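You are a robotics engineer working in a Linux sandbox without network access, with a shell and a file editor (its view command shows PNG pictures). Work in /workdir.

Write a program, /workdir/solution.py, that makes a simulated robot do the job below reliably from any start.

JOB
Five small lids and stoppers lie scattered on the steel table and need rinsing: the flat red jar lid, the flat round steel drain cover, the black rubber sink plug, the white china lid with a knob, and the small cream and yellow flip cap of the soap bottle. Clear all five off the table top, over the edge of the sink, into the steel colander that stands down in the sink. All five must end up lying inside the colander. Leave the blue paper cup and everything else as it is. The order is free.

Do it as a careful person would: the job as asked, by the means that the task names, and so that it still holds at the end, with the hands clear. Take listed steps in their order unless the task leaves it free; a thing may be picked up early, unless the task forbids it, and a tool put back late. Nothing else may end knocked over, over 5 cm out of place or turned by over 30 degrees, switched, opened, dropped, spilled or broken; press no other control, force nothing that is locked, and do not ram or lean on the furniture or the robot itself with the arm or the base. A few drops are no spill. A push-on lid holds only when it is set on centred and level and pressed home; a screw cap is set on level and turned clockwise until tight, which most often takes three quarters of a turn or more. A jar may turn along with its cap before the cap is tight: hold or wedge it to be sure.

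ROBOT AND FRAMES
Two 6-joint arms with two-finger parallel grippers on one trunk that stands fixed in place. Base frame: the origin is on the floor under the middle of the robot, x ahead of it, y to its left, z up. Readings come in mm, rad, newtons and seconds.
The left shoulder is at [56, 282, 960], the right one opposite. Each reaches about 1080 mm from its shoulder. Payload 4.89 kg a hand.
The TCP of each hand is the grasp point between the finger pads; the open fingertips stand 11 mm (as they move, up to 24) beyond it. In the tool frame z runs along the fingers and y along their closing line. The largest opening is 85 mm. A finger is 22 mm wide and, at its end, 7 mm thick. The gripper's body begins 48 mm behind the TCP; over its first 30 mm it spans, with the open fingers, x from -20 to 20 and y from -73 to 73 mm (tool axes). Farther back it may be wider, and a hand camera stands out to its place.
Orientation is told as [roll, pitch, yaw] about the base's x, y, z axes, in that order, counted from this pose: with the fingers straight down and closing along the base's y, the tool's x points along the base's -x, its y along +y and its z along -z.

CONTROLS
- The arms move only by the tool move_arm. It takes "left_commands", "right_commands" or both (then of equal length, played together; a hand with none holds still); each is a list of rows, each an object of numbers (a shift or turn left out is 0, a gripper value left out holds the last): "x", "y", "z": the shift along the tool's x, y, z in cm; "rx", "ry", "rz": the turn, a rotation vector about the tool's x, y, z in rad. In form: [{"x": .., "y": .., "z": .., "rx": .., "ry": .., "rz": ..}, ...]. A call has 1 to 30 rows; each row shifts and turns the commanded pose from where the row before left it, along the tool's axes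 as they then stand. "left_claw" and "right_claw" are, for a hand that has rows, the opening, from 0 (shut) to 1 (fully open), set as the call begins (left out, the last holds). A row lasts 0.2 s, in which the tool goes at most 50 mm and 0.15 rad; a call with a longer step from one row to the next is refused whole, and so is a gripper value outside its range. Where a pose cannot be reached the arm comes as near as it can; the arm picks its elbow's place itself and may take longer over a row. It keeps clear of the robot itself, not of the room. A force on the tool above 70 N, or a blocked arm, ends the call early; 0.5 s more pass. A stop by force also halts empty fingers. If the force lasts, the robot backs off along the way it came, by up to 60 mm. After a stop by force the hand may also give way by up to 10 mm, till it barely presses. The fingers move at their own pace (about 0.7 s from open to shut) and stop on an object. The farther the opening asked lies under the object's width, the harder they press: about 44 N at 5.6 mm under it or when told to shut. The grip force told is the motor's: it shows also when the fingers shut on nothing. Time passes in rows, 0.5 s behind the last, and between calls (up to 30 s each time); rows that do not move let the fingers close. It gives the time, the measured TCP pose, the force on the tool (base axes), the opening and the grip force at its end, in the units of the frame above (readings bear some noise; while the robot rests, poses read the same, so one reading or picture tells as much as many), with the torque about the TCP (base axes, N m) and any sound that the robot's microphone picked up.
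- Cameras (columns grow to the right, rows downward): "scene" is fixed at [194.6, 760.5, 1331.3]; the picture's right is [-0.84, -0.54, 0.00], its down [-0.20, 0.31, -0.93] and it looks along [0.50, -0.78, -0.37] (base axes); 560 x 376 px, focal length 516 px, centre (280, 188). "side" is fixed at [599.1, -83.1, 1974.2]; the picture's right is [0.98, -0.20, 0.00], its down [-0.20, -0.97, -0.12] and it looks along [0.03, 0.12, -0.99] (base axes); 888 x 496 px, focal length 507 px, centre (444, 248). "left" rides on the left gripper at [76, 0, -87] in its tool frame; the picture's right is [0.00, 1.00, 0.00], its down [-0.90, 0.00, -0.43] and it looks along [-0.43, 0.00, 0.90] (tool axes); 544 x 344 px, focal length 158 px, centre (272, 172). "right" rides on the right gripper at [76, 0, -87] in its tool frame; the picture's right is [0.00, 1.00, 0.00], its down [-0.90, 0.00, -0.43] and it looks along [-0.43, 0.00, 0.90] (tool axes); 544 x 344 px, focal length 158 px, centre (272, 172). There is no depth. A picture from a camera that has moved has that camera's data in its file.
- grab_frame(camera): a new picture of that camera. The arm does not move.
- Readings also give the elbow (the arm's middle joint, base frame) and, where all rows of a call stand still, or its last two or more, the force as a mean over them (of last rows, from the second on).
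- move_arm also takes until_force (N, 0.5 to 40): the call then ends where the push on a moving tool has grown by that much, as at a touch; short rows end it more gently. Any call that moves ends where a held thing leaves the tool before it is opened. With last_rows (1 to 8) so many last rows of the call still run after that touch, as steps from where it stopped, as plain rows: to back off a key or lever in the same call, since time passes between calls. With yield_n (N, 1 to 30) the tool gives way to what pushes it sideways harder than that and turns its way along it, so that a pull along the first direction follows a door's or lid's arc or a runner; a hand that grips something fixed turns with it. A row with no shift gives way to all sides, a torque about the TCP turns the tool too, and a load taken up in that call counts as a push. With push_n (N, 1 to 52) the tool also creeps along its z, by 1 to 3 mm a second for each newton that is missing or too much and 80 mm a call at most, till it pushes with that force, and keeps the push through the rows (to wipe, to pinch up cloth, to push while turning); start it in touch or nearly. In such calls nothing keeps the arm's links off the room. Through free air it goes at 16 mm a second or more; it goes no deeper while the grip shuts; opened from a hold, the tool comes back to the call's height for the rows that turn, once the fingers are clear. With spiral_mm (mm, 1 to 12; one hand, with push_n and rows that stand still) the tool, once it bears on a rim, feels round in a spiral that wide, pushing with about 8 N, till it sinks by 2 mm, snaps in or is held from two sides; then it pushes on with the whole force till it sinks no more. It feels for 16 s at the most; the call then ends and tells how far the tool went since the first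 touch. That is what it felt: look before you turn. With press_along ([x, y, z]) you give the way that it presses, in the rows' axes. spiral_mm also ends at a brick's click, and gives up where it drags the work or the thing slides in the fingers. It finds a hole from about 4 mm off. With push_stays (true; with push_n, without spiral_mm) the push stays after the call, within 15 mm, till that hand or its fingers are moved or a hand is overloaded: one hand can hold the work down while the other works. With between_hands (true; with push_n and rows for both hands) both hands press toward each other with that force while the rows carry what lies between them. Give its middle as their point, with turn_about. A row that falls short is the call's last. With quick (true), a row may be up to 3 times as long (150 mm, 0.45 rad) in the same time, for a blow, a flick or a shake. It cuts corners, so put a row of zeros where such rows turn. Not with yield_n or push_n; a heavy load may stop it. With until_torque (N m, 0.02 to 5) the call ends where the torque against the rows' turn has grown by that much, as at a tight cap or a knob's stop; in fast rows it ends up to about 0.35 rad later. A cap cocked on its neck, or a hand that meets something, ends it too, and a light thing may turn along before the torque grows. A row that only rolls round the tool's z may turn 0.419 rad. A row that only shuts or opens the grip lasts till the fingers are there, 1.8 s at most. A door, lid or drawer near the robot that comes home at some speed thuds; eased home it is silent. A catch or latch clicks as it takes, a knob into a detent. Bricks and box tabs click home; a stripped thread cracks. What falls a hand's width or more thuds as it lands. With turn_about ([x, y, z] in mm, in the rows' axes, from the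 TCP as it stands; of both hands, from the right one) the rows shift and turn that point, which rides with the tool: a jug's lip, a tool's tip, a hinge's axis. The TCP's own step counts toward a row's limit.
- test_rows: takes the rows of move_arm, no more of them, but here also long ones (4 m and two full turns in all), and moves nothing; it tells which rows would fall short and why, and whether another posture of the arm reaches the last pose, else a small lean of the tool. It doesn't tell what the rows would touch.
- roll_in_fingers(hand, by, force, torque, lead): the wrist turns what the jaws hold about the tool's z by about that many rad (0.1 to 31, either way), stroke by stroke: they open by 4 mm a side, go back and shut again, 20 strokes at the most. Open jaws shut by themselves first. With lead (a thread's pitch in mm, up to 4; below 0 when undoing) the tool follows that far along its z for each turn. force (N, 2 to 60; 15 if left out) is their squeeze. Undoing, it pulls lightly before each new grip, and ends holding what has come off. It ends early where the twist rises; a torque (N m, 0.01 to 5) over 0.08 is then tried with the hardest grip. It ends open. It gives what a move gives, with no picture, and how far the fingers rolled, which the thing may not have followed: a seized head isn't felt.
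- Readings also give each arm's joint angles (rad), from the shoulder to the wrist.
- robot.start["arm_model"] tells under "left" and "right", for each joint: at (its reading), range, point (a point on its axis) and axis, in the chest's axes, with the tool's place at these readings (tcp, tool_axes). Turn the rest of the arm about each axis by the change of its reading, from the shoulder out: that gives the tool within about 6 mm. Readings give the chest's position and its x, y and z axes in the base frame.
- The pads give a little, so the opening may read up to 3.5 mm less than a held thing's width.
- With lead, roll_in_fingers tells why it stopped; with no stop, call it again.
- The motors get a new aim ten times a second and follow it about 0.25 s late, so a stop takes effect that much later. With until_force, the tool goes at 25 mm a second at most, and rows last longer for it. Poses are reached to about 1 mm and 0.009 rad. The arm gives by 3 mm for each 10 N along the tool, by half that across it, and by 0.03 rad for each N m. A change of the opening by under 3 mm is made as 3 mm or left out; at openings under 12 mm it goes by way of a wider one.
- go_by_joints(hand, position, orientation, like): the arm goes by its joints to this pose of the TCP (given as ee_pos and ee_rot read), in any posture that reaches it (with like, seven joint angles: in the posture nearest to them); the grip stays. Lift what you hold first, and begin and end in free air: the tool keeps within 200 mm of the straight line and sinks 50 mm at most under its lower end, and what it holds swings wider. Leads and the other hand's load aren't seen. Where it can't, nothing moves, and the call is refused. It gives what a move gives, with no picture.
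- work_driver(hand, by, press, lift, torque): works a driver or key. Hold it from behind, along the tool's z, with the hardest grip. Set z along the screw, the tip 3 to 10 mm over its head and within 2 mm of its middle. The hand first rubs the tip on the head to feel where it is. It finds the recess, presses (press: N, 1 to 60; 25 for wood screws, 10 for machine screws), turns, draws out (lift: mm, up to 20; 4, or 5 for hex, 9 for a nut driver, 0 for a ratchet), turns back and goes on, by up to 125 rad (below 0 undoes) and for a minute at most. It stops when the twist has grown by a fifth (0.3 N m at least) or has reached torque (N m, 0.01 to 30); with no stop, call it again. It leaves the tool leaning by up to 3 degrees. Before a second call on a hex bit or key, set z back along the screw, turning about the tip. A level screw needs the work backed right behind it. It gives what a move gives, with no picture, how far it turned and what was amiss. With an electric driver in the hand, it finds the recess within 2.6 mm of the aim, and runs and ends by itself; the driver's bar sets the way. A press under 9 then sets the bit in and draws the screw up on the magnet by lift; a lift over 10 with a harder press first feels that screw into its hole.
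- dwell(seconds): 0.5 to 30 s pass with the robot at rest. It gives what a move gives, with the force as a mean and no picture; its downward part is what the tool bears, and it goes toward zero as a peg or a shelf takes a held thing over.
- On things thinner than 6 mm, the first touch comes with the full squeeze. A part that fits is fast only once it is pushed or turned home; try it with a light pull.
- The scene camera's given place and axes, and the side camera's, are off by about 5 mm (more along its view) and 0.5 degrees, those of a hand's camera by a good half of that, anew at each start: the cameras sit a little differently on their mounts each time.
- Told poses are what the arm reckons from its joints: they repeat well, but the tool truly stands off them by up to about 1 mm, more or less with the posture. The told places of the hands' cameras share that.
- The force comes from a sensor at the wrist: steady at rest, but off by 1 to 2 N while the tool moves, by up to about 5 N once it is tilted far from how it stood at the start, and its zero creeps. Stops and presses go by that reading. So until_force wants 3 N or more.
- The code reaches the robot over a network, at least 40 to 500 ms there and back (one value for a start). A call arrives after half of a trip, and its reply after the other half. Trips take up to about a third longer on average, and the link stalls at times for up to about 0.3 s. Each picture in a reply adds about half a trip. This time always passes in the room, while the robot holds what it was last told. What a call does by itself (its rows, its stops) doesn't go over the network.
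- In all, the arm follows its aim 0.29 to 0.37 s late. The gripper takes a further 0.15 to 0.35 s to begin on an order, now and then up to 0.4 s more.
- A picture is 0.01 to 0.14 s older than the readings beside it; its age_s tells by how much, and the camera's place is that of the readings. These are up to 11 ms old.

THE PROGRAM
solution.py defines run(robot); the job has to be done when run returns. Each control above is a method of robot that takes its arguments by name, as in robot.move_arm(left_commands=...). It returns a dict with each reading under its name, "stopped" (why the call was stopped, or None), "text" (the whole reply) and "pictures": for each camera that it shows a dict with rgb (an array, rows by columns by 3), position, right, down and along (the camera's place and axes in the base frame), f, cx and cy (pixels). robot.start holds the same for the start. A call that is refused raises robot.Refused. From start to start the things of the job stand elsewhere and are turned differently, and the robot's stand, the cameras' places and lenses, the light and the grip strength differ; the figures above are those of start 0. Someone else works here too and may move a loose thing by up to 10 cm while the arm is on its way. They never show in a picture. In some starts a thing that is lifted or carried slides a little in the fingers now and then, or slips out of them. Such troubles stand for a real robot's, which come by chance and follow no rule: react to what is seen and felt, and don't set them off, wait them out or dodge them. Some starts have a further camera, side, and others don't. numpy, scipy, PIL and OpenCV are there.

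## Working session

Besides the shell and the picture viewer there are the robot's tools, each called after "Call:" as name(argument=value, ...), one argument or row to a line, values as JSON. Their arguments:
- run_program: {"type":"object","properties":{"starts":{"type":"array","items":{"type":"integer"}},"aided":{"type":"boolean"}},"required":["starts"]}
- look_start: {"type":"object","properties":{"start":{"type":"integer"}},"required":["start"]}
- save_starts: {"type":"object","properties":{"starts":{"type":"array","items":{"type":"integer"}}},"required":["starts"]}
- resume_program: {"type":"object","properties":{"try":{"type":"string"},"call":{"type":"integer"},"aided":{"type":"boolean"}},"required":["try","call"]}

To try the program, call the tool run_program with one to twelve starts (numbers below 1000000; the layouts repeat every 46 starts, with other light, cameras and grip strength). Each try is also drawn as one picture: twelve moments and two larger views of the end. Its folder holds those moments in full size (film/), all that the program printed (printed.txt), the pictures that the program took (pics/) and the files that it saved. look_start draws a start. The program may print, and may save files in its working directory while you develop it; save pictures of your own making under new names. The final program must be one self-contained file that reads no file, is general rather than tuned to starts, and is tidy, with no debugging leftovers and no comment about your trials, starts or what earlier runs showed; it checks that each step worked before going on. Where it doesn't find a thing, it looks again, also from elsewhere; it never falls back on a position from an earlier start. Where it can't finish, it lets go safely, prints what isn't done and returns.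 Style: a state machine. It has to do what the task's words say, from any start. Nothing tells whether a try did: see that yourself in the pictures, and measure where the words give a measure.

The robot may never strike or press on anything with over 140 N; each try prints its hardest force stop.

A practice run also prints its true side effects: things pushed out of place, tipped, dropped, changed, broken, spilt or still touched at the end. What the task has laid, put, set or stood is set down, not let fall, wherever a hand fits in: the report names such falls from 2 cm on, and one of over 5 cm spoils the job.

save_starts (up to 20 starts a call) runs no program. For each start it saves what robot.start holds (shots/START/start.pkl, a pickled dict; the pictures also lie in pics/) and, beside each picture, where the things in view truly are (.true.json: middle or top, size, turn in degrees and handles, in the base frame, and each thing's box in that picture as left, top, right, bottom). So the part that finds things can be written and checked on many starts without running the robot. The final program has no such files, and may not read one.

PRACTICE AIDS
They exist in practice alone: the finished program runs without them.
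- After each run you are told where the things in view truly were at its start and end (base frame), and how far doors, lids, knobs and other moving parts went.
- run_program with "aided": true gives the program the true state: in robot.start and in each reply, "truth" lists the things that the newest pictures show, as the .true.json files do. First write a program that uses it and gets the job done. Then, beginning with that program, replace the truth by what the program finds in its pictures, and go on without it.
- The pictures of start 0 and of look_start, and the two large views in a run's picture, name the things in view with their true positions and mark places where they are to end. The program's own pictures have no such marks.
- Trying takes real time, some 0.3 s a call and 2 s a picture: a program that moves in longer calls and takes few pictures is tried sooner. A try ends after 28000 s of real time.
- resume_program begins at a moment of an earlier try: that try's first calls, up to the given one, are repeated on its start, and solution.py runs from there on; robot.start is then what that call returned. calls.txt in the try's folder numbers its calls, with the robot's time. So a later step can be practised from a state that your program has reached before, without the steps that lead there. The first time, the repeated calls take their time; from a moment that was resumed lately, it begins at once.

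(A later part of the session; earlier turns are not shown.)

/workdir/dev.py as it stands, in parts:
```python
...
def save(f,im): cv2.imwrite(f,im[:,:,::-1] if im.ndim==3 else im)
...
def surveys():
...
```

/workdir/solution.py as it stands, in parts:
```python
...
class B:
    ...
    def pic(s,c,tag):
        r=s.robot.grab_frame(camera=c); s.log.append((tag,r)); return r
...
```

View /workdir/tmp/a.png

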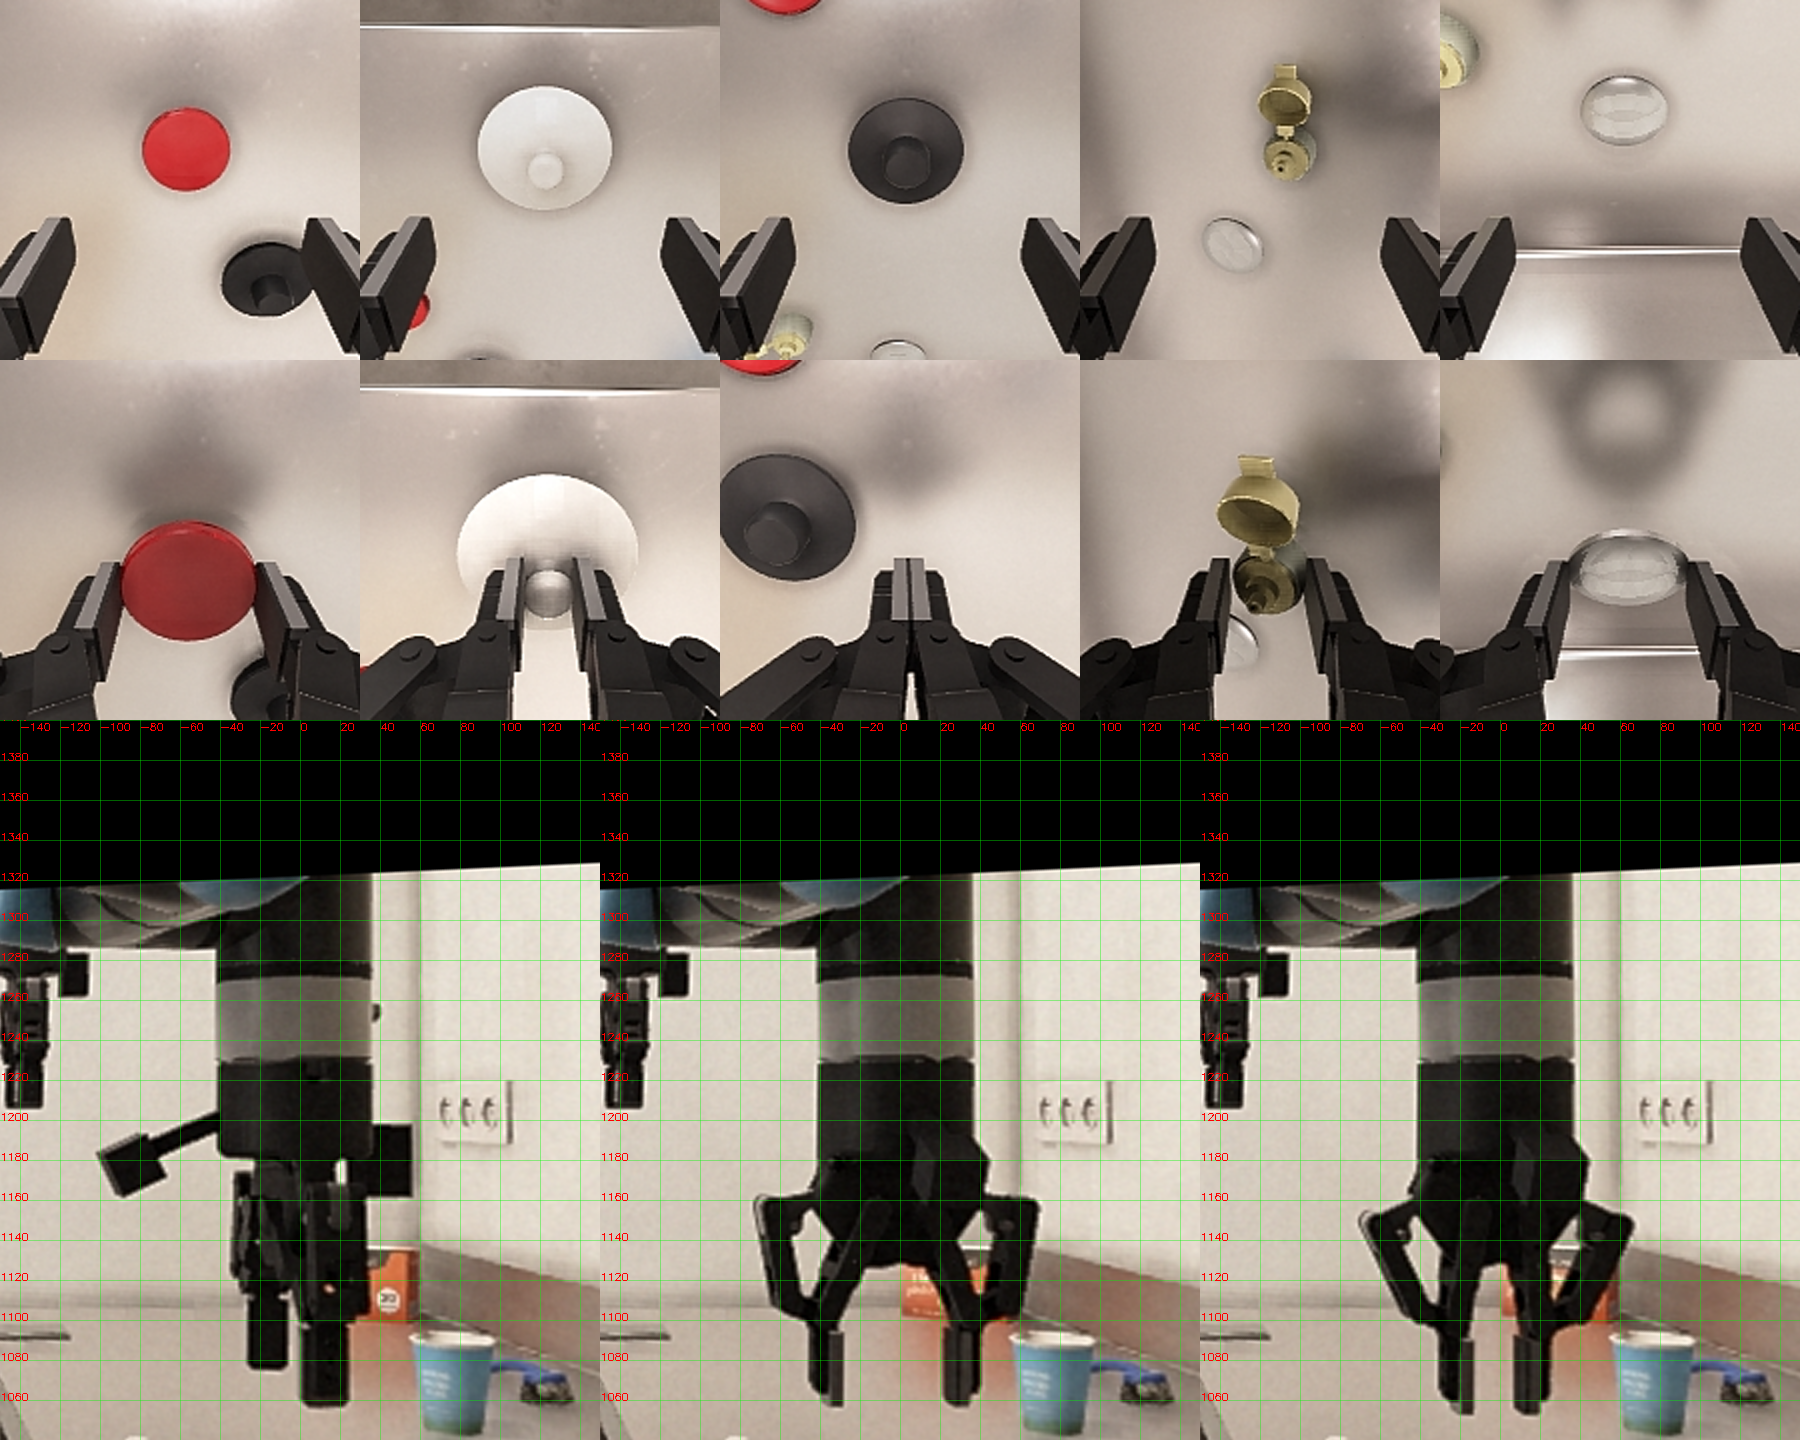

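```bash
cd /workdir
cat > per.py <<'E'
import numpy as np, cv2
TABLE_Z=904.
class Grid:
    def __init__(self, low, high, cell):
        self.low, self.cell = np.array(low, float), cell
        self.x, self.y = np.meshgrid(np.arange(low[0], high[0], cell), np.arange(low[1], high[1], cell), indexing="ij")
    def peak(self, score):
        i, j = np.unravel_index(np.argmax(score), score.shape)
        near = np.s_[max(i - 2, 0):i + 3, max(j - 2, 0):j + 3]
        weight = np.maximum(score[near] - score[i, j] + 0.06, 0)
        return np.array([np.average(self.x[near], weights=weight), np.average(self.y[near], weights=weight)]), float(score[i, j])
OPEN_HAND=[(208,189),(221,189),(221,214),(203,259),(211,289),(228,272),(316,272),(333,289),(341,259),(323,214),(323,189),(336,189),(378,230),(400,238),(432,240),(544,332),(544,344),(0,344),(0,332),(112,240),(144,238),(166,230)]
class View:
    def __init__(self, pic):
        self.pic=pic; self.position=np.array(pic['position'],float)
        self.axes=np.array([pic['right'],pic['down'],pic['along']],float)
        rgb=cv2.GaussianBlur(pic['rgb'].astype('f4'),(0,0),0.7)
        self.rgb=rgb
        self.log=np.log(rgb+20)
        hand=np.zeros(rgb.shape[:2],'u1'); cv2.fillPoly(hand,[np.int32(OPEN_HAND)],1)
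        self.free=(cv2.dilate(hand,np.ones((13,13),'u1'))==0).astype('f4')
        self.free[[0,1,-2,-1]]=0; self.free[:,[0,1,-2,-1]]=0
        self.grey=self.log.mean(2)
        self.level=np.dstack([self.grey,0.5*(self.log[...,0]-self.log[...,1])])
        g2=(cv2.Sobel(self.level,-1,1,0,scale=1/8)**2+cv2.Sobel(self.level,-1,0,1,scale=1/8)**2).sum(2)
        floor=max(3*np.sqrt(np.percentile(g2[self.free>0],35)),0.01); self.floor=floor
        self.edge=(g2/(g2+floor**2)).astype('f4')
    def project(self,pts):
        c=(pts-self.position)@self.axes.T; d=np.maximum(c[...,2],1e-3)
        return self.pic['cx']-.5+self.pic['f']*c[...,0]/d, self.pic['cy']-.5+self.pic['f']*c[...,1]/d
    def flat(self,grid,z):
        u,v=self.project(np.dstack([grid.x,grid.y,np.full_like(grid.x,z)]))
        u,v=np.clip(u,-9,9999).astype('f4'),np.clip(v,-9,9999).astype('f4')
        return lambda im: cv2.remap(im,u,v,cv2.INTER_LINEAR)
    def sharpness(self,grid,z):
        d=np.dstack([grid.x,grid.y,np.full_like(grid.x,z)])-self.position
        depth=np.maximum(d@self.axes[2],1)
        return np.minimum(self.pic['f']**2*(self.position[2]-z)/depth**3,1)*(self.position[2]-z)/np.linalg.norm(d,axis=2)
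def rounded(x,y,half,r):
    a,b=np.abs(x)-half+r,np.abs(y)-half+r
    return np.hypot(np.maximum(a,0),np.maximum(b,0))+np.minimum(np.maximum(a,b),0)-r
def outline(view,grid,z,half,r,mask=None):
    flat=view.flat(grid,z); free=flat(view.free)
    if mask is not None: free=free*mask
    lv=flat(view.level); gx,gy=cv2.Sobel(lv,-1,0,1),cv2.Sobel(lv,-1,1,0)
    a,b=(gx*gx-gy*gy).sum(2),(2*gx*gy).sum(2); w=flat(view.edge)*free/(np.hypot(a,b)+1e-9)
    n=int(half/grid.cell)+4; x,y=np.mgrid[-n:n+1,-n:n+1]*float(grid.cell)
    d=rounded(x,y,half,r); nx,ny=np.gradient(d); ang=2*np.arctan2(ny,nx)
    k=np.exp(-.5*(d/(0.8*grid.cell))**2); k/=k.sum()
    f=lambda im,k: cv2.filter2D(im.astype('f4'),-1,k.astype('f4'),borderType=cv2.BORDER_CONSTANT)
    seen=f(free,k)
    return (f(a*w,k*np.cos(ang))+f(b*w,k*np.sin(ang)))/np.maximum(seen,0.6),seen
def fuse(views,grid,z,half,r,mask=None,slack=0):
    tot=wt=0
    for v in views:
        s,seen=outline(v,grid,z,half,r,mask)
        if slack: s=cv2.GaussianBlur(cv2.dilate(s,np.ones((slack,slack),'u1')),(0,0),1)
        w=np.clip((seen-.4)/.5,0,1)*v.sharpness(grid,z)
        tot=tot+w*s; wt=wt+w
    return tot/(wt+0.01)
E
python3 - <<'E'
from dev import *; from per import *
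import time
S=surveys()
for i,s in S.items():
    V={k:View(p) for k,p in s['pics'].items() if k not in('0scene','0side')}
    t=time.time()
    g=Grid((400,-650),(1200,150),3.); m=fuse([V[k] for k in('R1','R2','R3')],g,904,200,60); c,sc=g.peak(m); out=f'{i} sink {np.round(c-s["sink"],1)} {sc:.2f}'
    g=Grid(c-220,c+220,2.); m=fuse([V[k] for k in('R2','R3')],g,836,116,116); cc,sc=g.peak(m); out+=f' col {np.round(cc-s["truth"]["colander"]["centre"][:2],1)} {sc:.2f}'
    g=Grid(c+[-310,150],c+[370,950],2.); mask=((rounded(g.x-c[0],g.y-c[1],200,60)>6)&(g.x>c[0]-292)).astype('f4')
    vs=[V[k] for k in('L1','L2','L3','L4','L5')]
    for n,z,r in(('steel drain cover',3,24.5),('red jar lid',4,26.5),('sink plug',11,34),('sugar bowl lid',10,39)):
        m=fuse(vs,g,904+z,r,r,mask,2); T=s['truth'][n]['centre']; near=np.hypot(g.x-T[0],g.y-T[1])<15
        p,sc=g.peak(m*near)
        oth=np.ones_like(near)
        for q in s['truth'].values():
            if q['name'] in('steel drain cover','red jar lid','sink plug','sugar bowl lid'): oth&=np.hypot(g.x-q['centre'][0],g.y-q['centre'][1])>30
        out+=f' |{np.round(p-T[:2]).astype(int)} {sc:.2f}/{(m*oth).max():.2f}'
    print(out,'%.3f'%V['L1'].floor,'%.1f'%(time.time()-t))
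E
```

```text
1 sink [ 0.2 -1.9] 0.66 col [-0.5 -0.5] 0.82 |[-6  2] 0.47/0.53 |[-1  2] 0.94/0.59 |[-3  4] 0.90/0.45 |[-2  4] 0.64/0.33 0.010 1.8
2 sink [7.1 0.9] 0.73 col [5.4 4. ] 0.83 |[3 2] 0.45/0.52 |[4 2] 0.88/0.59 |[5 2] 0.77/0.45 |[3 2] 0.69/0.40 0.019 1.3
3 sink [10.1  4.7] 0.64 col [8.3 4.2] 0.80 |[-1 -2] 0.55/0.48 |[ 1 -3] 0.92/0.50 |[-1  0] 0.85/0.45 |[1 2] 0.80/0.40 0.011 1.5
4 sink [3.7 4.1] 0.74 col [3.7 2.9] 0.81 |[-3  4] 0.38/0.53 |[-2  4] 0.91/0.56 |[-1  2] 0.89/0.47 |[-3 -1] 0.62/0.41 0.012 1.4
5 sink [8.2 2.8] 0.77 col [ 9.8 -4.8] 0.78 |[-3  1] 0.56/0.51 |[-1  0] 0.92/0.50 |[-7  0] 0.90/0.42 |[-3 -1] 0.83/0.39 0.011 1.5
6 sink [6.3 1.6] 0.76 col [ 5.7 -2.7] 0.82 |[3 0] 0.50/0.54 |[ 5 -1] 0.89/0.57 |[3 0] 0.94/0.55 |[4 0] 0.74/0.43 0.010 1.4
7 sink [ 8.7 -0.1] 0.82 col [10.2 -2.9] 0.85 |[1 1] 0.51/0.44 |[2 1] 0.89/0.52 |[2 2] 0.87/0.45 |[2 2] 0.68/0.43 0.011 1.6
8 sink [3.  0.7] 0.77 col [ 3.4 -4. ] 0.86 |[2 7] 0.51/0.47 |[2 7] 0.90/0.49 |[4 4] 0.79/0.42 |[1 3] 0.77/0.39 0.016 1.5
9 sink [1.6 2.1] 0.70 col [-1.7 -4.5] 0.83 |[ 0 -2] 0.55/0.49 |[ 0 -1] 0.93/0.52 |[-3 -1] 0.91/0.57 |[ 1 -1] 0.70/0.51 0.013 1.5
10 sink [0.9 1.7] 0.83 col [ 5.5 -0.8] 0.79 |[-1  0] 0.48/0.54 |[-1  0] 0.90/0.55 |[-1  3] 0.82/0.47 |[-2  2] 0.68/0.44 0.017 1.5
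11 sink [5.8 7.2] 0.73 col [9.3 1. ] 0.77 |[-3  1] 0.55/0.45 |[-3 -1] 0.90/0.48 |[-6  2] 0.77/0.46 |[-5  1] 0.81/0.40 0.013 1.4
12 sink [ 3.5 -2.5] 0.69 col [ 1.1 -6.3] 0.74 |[-3 -3] 0.53/0.47 |[-3 -2] 0.85/0.52 |[-4  1] 0.93/0.58 |[-3 -3] 0.79/0.50 0.010 1.5
13 sink [2.4 5.3] 0.61 col [-0.1 -0.1] 0.77 |[-5 -3] 0.53/0.41 |[-4 -4] 0.90/0.47 |[-4 -1] 0.79/0.50 |[-4 -2] 0.78/0.44 0.011 1.4
14 sink [ 3.7 -2.6] 0.79 col [-3.7 -0.5] 0.79 |[0 3] 0.50/0.54 |[2 4] 0.92/0.55 |[0 4] 0.88/0.44 |[0 4] 0.74/0.40 0.011 1.4
15 sink [5.7 1. ] 0.77 col [ 6.2 -4.3] 0.76 |[2 1] 0.52/0.62 |[4 0] 0.90/0.66 |[ 1 -3] 0.84/0.51 |[4 0] 0.70/0.42 0.012 1.3
16 sink [ 4.5 -1.1] 0.67 col [ 3.2 -4.6] 0.79 |[-9  4] 0.44/0.47 |[-4  4] 0.90/0.47 |[-5  8] 0.79/0.34 |[-3  1] 0.73/0.30 0.016 1.3
17 sink [6.6 2.5] 0.73 col [ 5.3 -2.5] 0.81 |[-3  4] 0.59/0.56 |[-2  4] 0.92/0.58 |[-5  7] 0.81/0.34 |[-2  5] 0.83/0.28 0.013 1.4
18 sink [0.2 0.9] 0.82 col [ 2.  -4.8] 0.76 |[-2 -4] 0.54/0.57 |[-2 -3] 0.88/0.64 |[-1 -1] 0.89/0.55 |[-1  0] 0.68/0.44 0.011 1.4
19 sink [ 4.  -0.3] 0.64 col [ 1.4 -4.7] 0.73 |[-3  1] 0.60/0.52 |[-2  0] 0.92/0.54 |[-3  3] 0.90/0.50 |[-2  4] 0.76/0.45 0.010 1.4
20 sink [7.1 0.1] 0.77 col [ 8.  -4.3] 0.76 |[-4 -2] 0.56/0.40 |[ 1 -2] 0.89/0.37 |[-6  2] 0.88/0.36 |[0 0] 0.79/0.36 0.011 1.5
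21 sink [ 6.3 -4.4] 0.65 col [ 6.8 -3.7] 0.83 |[-2 -1] 0.56/0.55 |[-1 -2] 0.93/0.57 |[-4 -1] 0.82/0.44 |[-1  1] 0.76/0.36 0.010 1.5
22 sink [4.7 6.8] 0.65 col [4.8 1.2] 0.81 |[-2 -2] 0.48/0.63 |[-1 -1] 0.89/0.67 |[-1 -1] 0.87/0.55 |[-2 -2] 0.63/0.41 0.011 1.5
23 sink [ 7.4 -1.3] 0.79 col [1.3 0.5] 0.79 |[ 1 -3] 0.50/0.43 |[ 1 -2] 0.88/0.47 |[-1  1] 0.85/0.43 |[1 0] 0.77/0.31 0.017 1.5
24 sink [ 3.8 -1.2] 0.76 col [ 5.3 -4.2] 0.81 |[7 1] 0.61/0.59 |[6 0] 0.90/0.68 |[5 3] 0.82/0.56 |[5 0] 0.72/0.45 0.010 1.4
25 sink [ 3.9 -1.2] 0.72 col [ 1.3 -4.5] 0.80 |[-2  2] 0.52/0.48 |[0 2] 0.93/0.53 |[-1  4] 0.87/0.48 |[-1  4] 0.84/0.47 0.012 1.3
26 sink [ 4.7 -3.4] 0.74 col [ 4.4 -8.3] 0.77 |[-4 -3] 0.40/0.43 |[-4 -2] 0.89/0.47 |[-5 -2] 0.86/0.52 |[-3 -1] 0.75/0.45 0.018 1.3
27 sink [ 7.9 -1.2] 0.67 col [ 7.6 -6.5] 0.80 |[-4  0] 0.55/0.56 |[-2  1] 0.86/0.56 |[-3  2] 0.89/0.45 |[-2  4] 0.77/0.36 0.010 1.4
28 sink [ 6.7 -2.2] 0.71 col [ 5.6 -6.9] 0.77 |[-2  5] 0.53/0.54 |[-1  1] 0.93/0.55 |[0 0] 0.90/0.45 |[0 1] 0.82/0.41 0.013 1.4
29 sink [ 5.4 -2.9] 0.66 col [ 5.3 -6.7] 0.77 |[3 5] 0.45/0.45 |[3 3] 0.88/0.47 |[-2  4] 0.81/0.46 |[-1 -2] 0.68/0.43 0.017 1.4
46 sink [ 8.1 -0.2] 0.74 col [ 7.4 -5.3] 0.79 |[ 2 -3] 0.51/0.54 |[ 4 -2] 0.91/0.59 |[2 0] 0.81/0.47 |[ 3 -1] 0.72/0.41 0.015 1.4
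```

```bash
cd /workdir; python3 - <<'E'
from dev import *; from per import *
S=surveys(); rows=[]
for i in (2,4,7,10,16,18,22,26,29):
    s=S[i]; T=np.array(s['truth']['steel drain cover']['centre'][:2]); g=Grid(T-45,T+45,0.75); r=[]
    for k in ('L1','L2','L3','L4','L5','R2','R5'):
        v=View(s['pics'][k]); f=v.flat(g,907); r.append(np.hstack([f(s['pics'][k]['rgb']),np.dstack([f(v.edge*v.free)*255]*3).astype('u1')]))
    rows.append(np.hstack(r))
save('tmp/a.png',np.vstack(rows))
E
```

```text
(no output)
```

View /workdir/tmp/a.png

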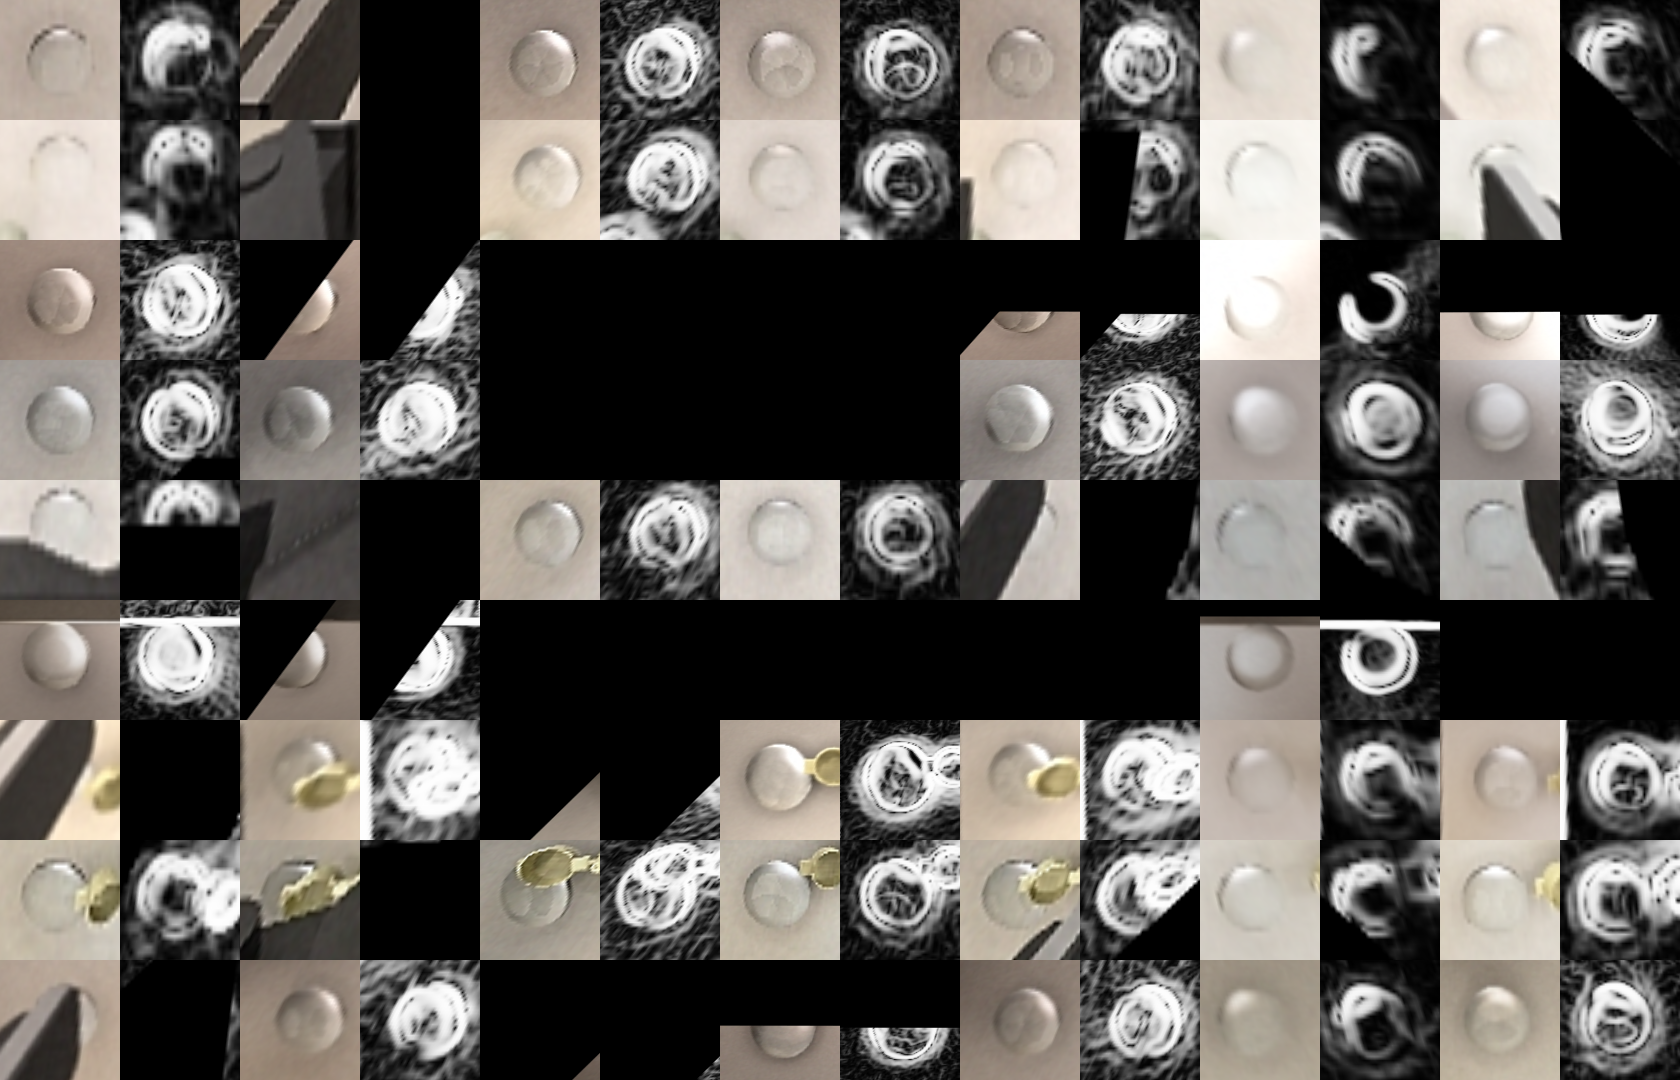

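```bash
cd /workdir
python3 - <<'E'
from dev import *; from per import *
S=surveys()
np.set_printoptions(linewidth=200,precision=2,suppress=True)
VV={i:{k:View(p) for k,p in s['pics'].items() if k not in('0scene','0side')} for i,s in S.items()}
for n,z,R in(('steel drain cover',2,24.5),('red jar lid',4,26.5),('sink plug',11,34),('sugar bowl lid',10,39)):
    prof=[];col=[];err=[]
    for i,s in S.items():
        T=np.array(s['truth'][n]['centre'][:2]); g=Grid(T-60,T+60,1.)
        for k,v in VV[i].items():
            f=v.flat(g,904+z)
            if f(v.free)[20:100,20:100].min()<1 or v.sharpness(g,904)[60,60]<0.08: continue
            g2=Grid(T-60,T+60,2.); m,_=outline(v,g2,904+z,R,R); c,_=g2.peak(m*(np.hypot(g2.x-T[0],g2.y-T[1])<14))
            d=(T-v.position[:2])/(v.position[2]-904); err.append([*(c-T),*d])
            lv=f(v.grey); gx,gy=np.gradient(lv); w=np.sqrt(f(v.edge))/(np.hypot(gx,gy)+1e-9)
            dx,dy=g.x-c[0],g.y-c[1]; r=np.hypot(dx,dy)+1e-6; rad=(gx*dx+gy*dy)*w/r
            prof.append([rad[abs(r-q)<1].mean() for q in np.arange(round(R)-12,R+15,2)])
            rgb=f(v.log); col.append(np.median(rgb[r<R*.8],0)-np.median(rgb[(r>R+10)&(r<R+20)&(f(v.free)>0)],0))
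    prof=np.array(prof);col=np.array(col);err=np.array(err)
    print(n,len(prof),np.arange(round(R)-12,R+15,2)); print(prof.mean(0)); print(prof.std(0))
    print(' lum',np.percentile(col.mean(1),[0,2,50,98,100]),'r-g',np.percentile(col[:,0]-col[:,1],[0,2,50,98,100]),'g-b',np.percentile(col[:,1]-col[:,2],[0,2,50,98,100]))
    print(' dz',(err[:,:2]*err[:,2:]).sum()/(err[:,2:]**2).sum(),'err',err[:,:2].mean(0),err[:,:2].std(0))
rows=[]
for i in (2,4,7,10,16,22,29):
    s=S[i]; T=np.array(s['truth']['soap bottle cap']['centre'][:2])-[0,18]; g=Grid(T-60,T+60,1); r=[]
    for k in ('L1','L3','L4','L5','R2','R4','R5'):
        v=VV[i][k]; f=v.flat(g,922); L=f(v.log); y=L[...,1]-L[...,2]; y=y-np.median(y)
        r.append(np.hstack([f(s['pics'][k]['rgb']),np.dstack([np.clip(y*600+40,0,255)]*3).astype('u1')]))
    rows.append(np.hstack(r))
save('tmp/a.png',np.vstack(rows))
E
```

```text
steel drain cover 144 [12. 14. 16. 18. 20. 22. 24. 26. 28. 30. 32. 34. 36. 38.]
[-0.02 -0.09 -0.16 -0.23 -0.29 -0.24 -0.2  -0.08  0.17  0.4   0.46  0.45  0.41  0.34]
[0.24 0.24 0.25 0.25 0.2  0.24 0.29 0.26 0.22 0.19 0.18 0.16 0.14 0.13]
 lum [-0.08 -0.06  0.01  0.19  0.21] r-g [-0.11 -0.05 -0.02 -0.01 -0.01] g-b [-0.04 -0.03 -0.01  0.01  0.03]
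 dz -1.7847864644255413 err [-0.37 -2.72] [3.32 3.6 ]
red jar lid 191 [14. 16. 18. 20. 22. 24. 26. 28. 30. 32. 34. 36. 38. 40.]
[0.12 0.14 0.15 0.18 0.27 0.58 0.9  0.95 0.86 0.7  0.58 0.55 0.52 0.46]
[0.17 0.17 0.2  0.23 0.27 0.29 0.16 0.07 0.11 0.17 0.19 0.19 0.17 0.17]
 lum [-0.74 -0.72 -0.61 -0.5  -0.42] r-g [0.67 0.86 1.1  1.39 1.41] g-b [-0.18 -0.17 -0.09 -0.04  0.03]
 dz -2.260726114677717 err [ 0.01 -1.45] [3.03 3.51]
sink plug 126 [22 24 26 28 30 32 34 36 38 40 42 44 46 48]
[0.32 0.22 0.08 0.07 0.41 0.86 0.96 0.96 0.87 0.77 0.71 0.67 0.63 0.56]
[0.17 0.17 0.22 0.33 0.4  0.2  0.1  0.06 0.09 0.11 0.12 0.12 0.13 0.13]
 lum [-1.28 -1.22 -0.98 -0.64 -0.61] r-g [-0.04 -0.03 -0.01  0.03  0.04] g-b [-0.07 -0.06 -0.04 -0.01 -0.01]
 dz -5.038051249468542 err [-1.91 -2.21] [2.88 4.43]
sugar bowl lid 141 [27 29 31 33 35 37 39 41 43 45 47 49 51 53]
[ 0.09  0.06  0.05  0.01 -0.34 -0.84 -0.93 -0.79  0.01  0.61  0.7   0.69  0.64  0.57]
[0.08 0.07 0.06 0.13 0.3  0.14 0.1  0.18 0.4  0.23 0.16 0.15 0.15 0.16]
 lum [0.01 0.03 0.16 0.39 0.46] r-g [-0.08 -0.07 -0.02 -0.    0.01] g-b [-0.08 -0.05 -0.02  0.01  0.02]
 dz -1.5275462719091555 err [-0.51 -0.83] [2.77 3.16]
```

View /workdir/tmp/a.png

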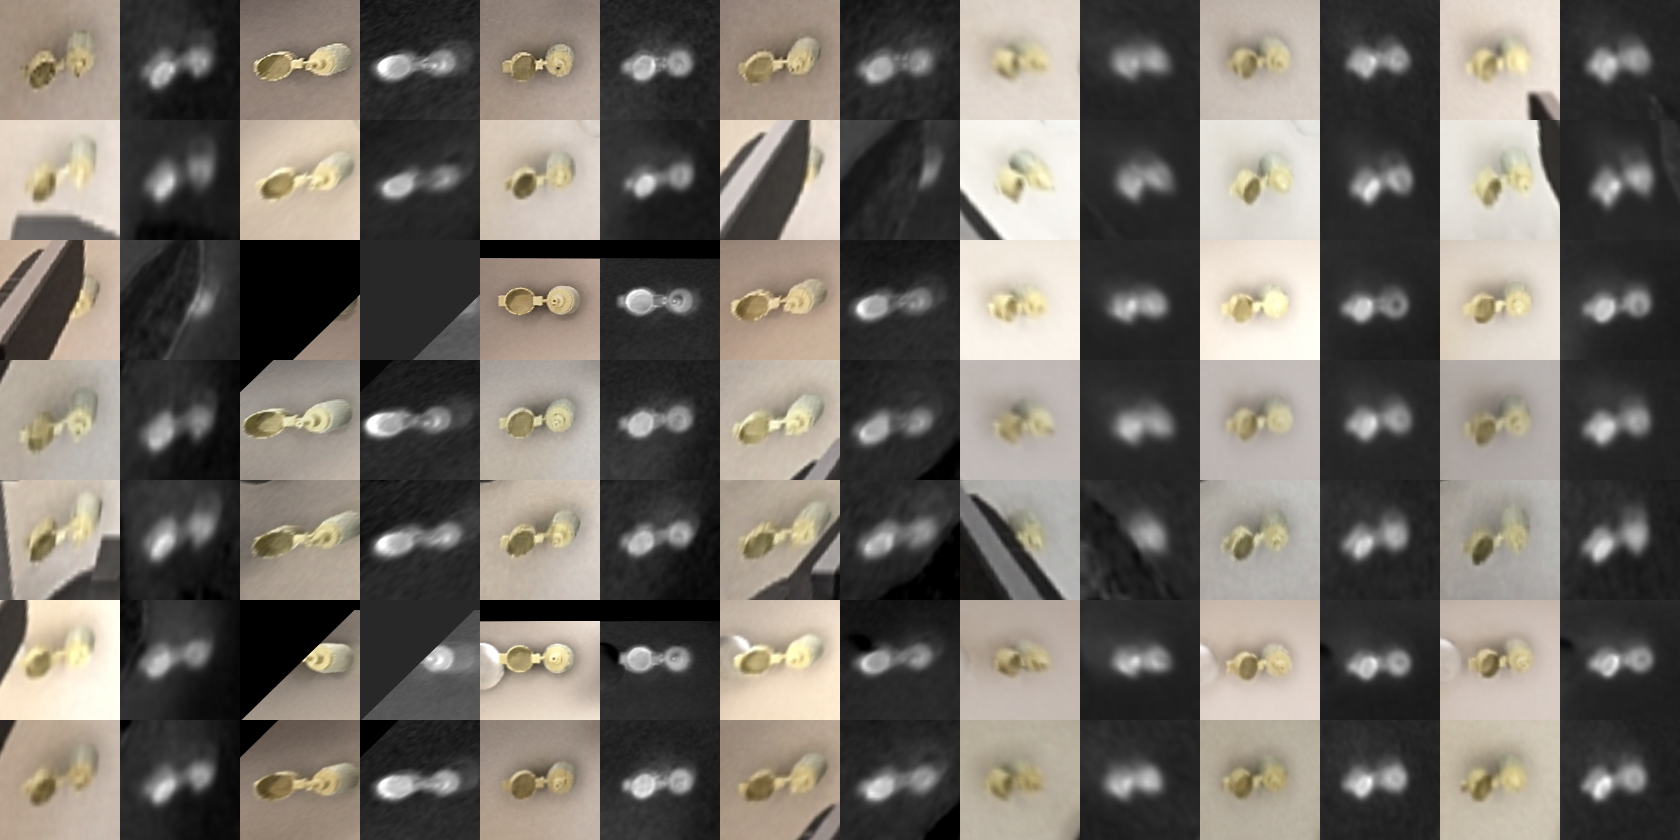

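```bash
cd /workdir; python3 - <<'E'
from dev import *; from per import *
S=surveys()
np.set_printoptions(linewidth=200,precision=2,suppress=True)
D=[]
for i,s in S.items():
  for k,p in s['pics'].items():
    if k in('0scene','0side'): continue
    v=View(p)
    for n,z,R in(('red jar lid',3.5,26.5),('sugar bowl lid',9,39)):
        T=np.array(s['truth'][n]['centre'][:2]); g=Grid(T-60,T+60,1.)
        f=v.flat(g,904+z)
        if f(v.free)[15:105,15:105].min()<1 or v.sharpness(g,904)[60,60]<0.05: continue
        if 'red' in n:
            rgb=f(v.rgb); m=rgb[...,0]-rgb[...,1]; m=np.clip((m-np.median(m))/(np.percentile(m,93)-np.median(m))*2-.5,0,1)
            c=np.array([(g.x*m).sum(),(g.y*m).sum()])/m.sum()
        else:
            g2=Grid(T-60,T+60,2.); m,_=outline(v,g2,904+z,R,R); c,_=g2.peak(m*(np.hypot(g2.x-T[0],g2.y-T[1])<14))
        a=np.array(v.project(np.array([*c,904+z]))); b=np.array(v.project(np.array([*T,904+z])))
        D.append([i,k[0]=='L' or k=='0left','red' in n,*(b-[271.5,171.5]),*(a-b),np.linalg.norm(v.position-[*T,904]),*(c-T)])
D=np.array(D,float)
for hand in (0,1):
  for red in (1,0):
    d=D[(D[:,1]==hand)&(D[:,2]==red)]; u,v=d[:,3]/158,d[:,4]/158; r2=u*u+v*v
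    A=np.vstack([np.c_[u*0+1,u*0,u,u*r2],np.c_[u*0,u*0+1,v,v*r2]]); y=np.r_[d[:,5],d[:,6]]
    co=np.linalg.lstsq(A,y,rcond=None)[0]; print(hand,red,len(d),'du dv scale k1',co,'res',np.std(y-A@co),'mm',d[:,8:].mean(0),d[:,8:].std(0))
for i in (2,3,4,8):
    print(i); print(D[(D[:,0]==i)&(D[:,2]==1)][:,[1,3,4,5,6,7,8,9]])
E
```

```text
0 1 99 du dv scale k1 [-0.72  0.35  0.62 -0.89] res 1.4456193052968949 mm [ 0.93 -1.73] [2.68 3.02]
0 0 64 du dv scale k1 [-0.32  0.36  0.4  -0.56] res 1.6365358436645443 mm [ 1.04 -1.47] [2.98 4.47]
1 1 85 du dv scale k1 [-0.07 -0.41  0.41  0.4 ] res 1.6429725041525138 mm [-1.11 -0.75] [2.57 3.04]
1 0 89 du dv scale k1 [-0.07 -0.27  0.15  1.  ] res 1.3349067263028767 mm [-0.88  0.01] [2.45 2.56]
2
[[   0.    117.52  -20.59   -0.45    0.39  434.15    0.89   -0.69]
 [   0.    115.57  -50.37   -0.69    0.65  492.81    1.51   -1.19]
 [   0.    185.52  -87.94   -0.75    0.68  574.8     1.32   -1.  ]
 [   1.     -9.84  -35.86    0.5     1.2   341.61    2.5     0.98]
 [   1.   -133.07  -45.79    1.32    1.14  432.51    2.26    1.86]]
3
[[   0.     84.98   -9.31   -0.17    0.89  491.11    2.62    0.13]
 [   0.    144.32  -39.16   -1.14    1.73  546.33    4.31   -1.18]
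 [   0.    178.46  -98.66   -2.19    3.2   524.76    5.72    0.1 ]
 [   0.     57.63  -61.53    0.32    2.46  314.99    4.08    1.33]
 [   1.   -137.74    2.01   -2.83    0.6   490.42    1.57   -7.19]
 [   1.    -89.18  -65.26   -2.28   -0.31  370.33   -0.56   -4.18]]
4
[[   0.    102.37   -5.96    0.96   -0.34  518.63   -1.03    2.33]
 [   0.    162.39  -34.9     1.18   -0.47  581.16   -1.19    2.46]
 [   0.    197.71  -93.74    1.66   -1.07  561.5    -1.97    1.68]
 [   0.     84.64  -56.96    1.78   -0.42  334.81   -0.7     2.94]
 [   1.     -8.49   13.73    0.43   -1.52  385.95   -4.21    1.13]
 [   1.   -114.53    6.15    1.25   -1.11  463.69   -2.95    3.88]
 [   1.    -62.12  -58.68    1.06   -0.59  353.31   -1.1     2.29]]
8
[[   1.   -137.83   -9.17    2.74    0.74  460.54    1.74    5.33]
 [   0.     69.37  -22.96    0.12   -0.63  457.59   -1.7    -0.01]
 [   0.    129.97  -55.08    0.24   -1.19  510.11   -2.7    -0.38]
 [   0.    169.22 -123.17    0.03   -1.76  486.32   -2.57   -1.89]
 [   0.     31.69  -86.82   -0.15   -1.78  298.82   -2.5    -0.49]
 [   1.   -180.2    -9.08    3.15    0.56  493.89    1.25    5.87]
 [   1.   -137.16  -88.13    3.33    1.81  368.32    2.57    4.23]]
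```

```bash
cd /workdir
python3 - <<'E'
from dev import *; from per import *
S=surveys()
np.set_printoptions(linewidth=200,precision=2,suppress=True)
def edge(prof):
    d=np.abs(np.diff(prof)); k=np.argmax(d[1:-1])+1; w=d[k-1:k+2]; return k+1+(w[2]-w[0])/w.sum(), d[k]
def tips(p):
    g=p['rgb'].astype(float).mean(2); out=[]
    for im in (g,g[:,::-1]):
        v,c1=edge(im[186:204,207:211].mean(1)); v+=186
        r=int(round(v))
        u,c2=edge(im[r+4:r+11,208:224].mean(0)); u+=208
        out+=[272-u,v-172,min(c1,c2)]
    return out
X=[];Y=[]
for i,s in S.items():
  for h in 'LR':
    ks=[k for k in s['pics'] if k[0]==h]
    t=np.array([tips(s['pics'][k]) for k in ks]); 
    a=np.median(t[t[:,2]>=np.median(t[:,2])][:,:2],0); b=np.median(t[t[:,5]>=np.median(t[:,5])][:,3:5],0)
    if i<3: print(t)
    f=[(b[0]-a[0])/2,(a[1]+b[1])/2,(a[0]+b[0])/2]
    for k in ks:
        v=View(s['pics'][k])
        for n,z,R in(('red jar lid',3.5,26.5),('sugar bowl lid',9,39)):
            T=np.array(s['truth'][n]['centre'][:2]); g=Grid(T-60,T+60,2.)
            if v.flat(g,904+z)(v.free)[8:52,8:52].min()<1 or v.sharpness(g,904)[30,30]<0.15: continue
            m,_=outline(v,g,904+z,R,R); c,_=g.peak(m*(np.hypot(g.x-T[0],g.y-T[1])<14))
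            X.append((f,v,T,c,904+z))
F=np.array([x[0] for x in X]); print(F.mean(0),F.std(0))
nom=F.mean(0)
for gain in (0,0.5,0.75,1):
    E=[]
    for f,v,T,c,z in X:
        D=116.3; d=D*nom[2]/f[2]
        seen=np.array([f[0]*d/158.2,f[1]*d/158.2,d]); should=np.array([0,nom[1]*D/158.2,D])
        pos=v.position+gain*(should-seen)@v.axes
        r=np.array([*c,z])-v.position; q=pos+r*(z-pos[2])/r[2]; E.append(q[:2]-T)
    E=np.array(E); print(gain,len(E),E.mean(0),E.std(0),np.abs(E).max(0))
E
```

```text
[[53.75 26.23 37.83 62.36 27.2  40.  ]
 [53.77 26.31 52.25 62.4  27.15 40.83]
 [53.31 27.18 24.33 62.42 27.01 31.67]
 [53.31 27.33 16.42 62.31 27.29 36.67]
 [53.57 26.81 38.08 62.26 27.02 22.5 ]]
[[56.61 25.97 14.08 55.18 23.64 40.17]
 [56.92 24.13 58.42 54.98 23.25 28.1 ]
 [57.   23.99 55.57 55.05 23.54 28.92]
 [57.16 23.82 45.5  54.18 29.03 25.  ]
 [57.57 23.02 14.95 55.17 23.79 53.5 ]]
[[56.16 27.72 39.83 54.08 28.16 46.75]
 [56.91 25.12 53.17 54.64 28.07 99.42]
 [56.14 27.86 47.83 55.81 17.92 16.19]
 [55.97 27.73 50.75 54.18 28.14 21.5 ]
 [56.26 27.91 51.33 54.35 28.15 58.75]]
[[57.09 26.   18.92 55.95 25.22 48.17]
 [57.26 25.91 22.1  55.21 24.64 13.67]
 [57.2  25.82 23.57 55.85 25.13 22.08]
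 [57.19 25.83 23.33 54.99 29.06 14.75]
 [52.88 21.32 16.71 55.93 25.21 40.  ]]
[-0.46 25.96 56.7 ] [2.11 2.19 1.75]
0 187 [ 0.04 -0.69] [2.91 3.03] [6.98 8.86]
0.5 187 [ 0.01 -0.54] [2.23 2.18] [5.81 6.63]
0.75 187 [-0.01 -0.46] [2.1  1.91] [6.68 5.52]
1 187 [-0.02 -0.38] [2.15 1.81] [7.81 5.48]
```

```bash
cd /workdir; python3 - <<'E'
from dev import *
S=surveys(); rows=[]
for i,k in ((2,'L5'),(3,'L3'),(8,'R5'),(13,'R5'),(20,'L1')):
    im=S[i]['pics'][k]['rgb']; a=np.hstack([im[180:260,170:230],im[180:260,314:374]])
    rows.append(cv2.resize(np.clip((a/255.)**0.6*255,0,255).astype('u1'),None,fx=5,fy=5,interpolation=cv2.INTER_NEAREST))
m=np.mean([np.max([p['rgb'].mean(2) for k,p in s['pics'].items() if k[0]==h],0) for s in S.values() for h in 'LR'],0)
rows.append(cv2.resize(np.dstack([np.hstack([m[180:260,170:230],m[180:260,314:374]])]*3).astype('u1'),None,fx=5,fy=5,interpolation=cv2.INTER_NEAREST))
save('tmp/a.png',np.vstack([np.hstack(rows[:3]),np.hstack(rows[3:])]))
mm=(m+m[:,::-1])/2
c,_=cv2.findContours((mm<115).astype('u1'),cv2.RETR_EXTERNAL,cv2.CHAIN_APPROX_NONE); print(cv2.approxPolyDP(max(c,key=len),2,True)[:,0].tolist())
E
```

```text
[[32, 343], [119, 343], [139, 305], [153, 290], [159, 293], [166, 321], [166, 343], [377, 343], [377, 321], [384, 293], [388, 290], [400, 299], [424, 343], [511, 343], [438, 259], [422, 250], [394, 249], [375, 238], [363, 227], [356, 229], [333, 199], [328, 205], [327, 219], [344, 257], [353, 267], [348, 285], [339, 302], [330, 300], [305, 283], [276, 288], [238, 283], [213, 300], [204, 302], [199, 295], [190, 267], [199, 257], [216, 219], [215, 205], [210, 199], [187, 229], [180, 227], [168, 238], [149, 249], [121, 250], [105, 259]]
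```

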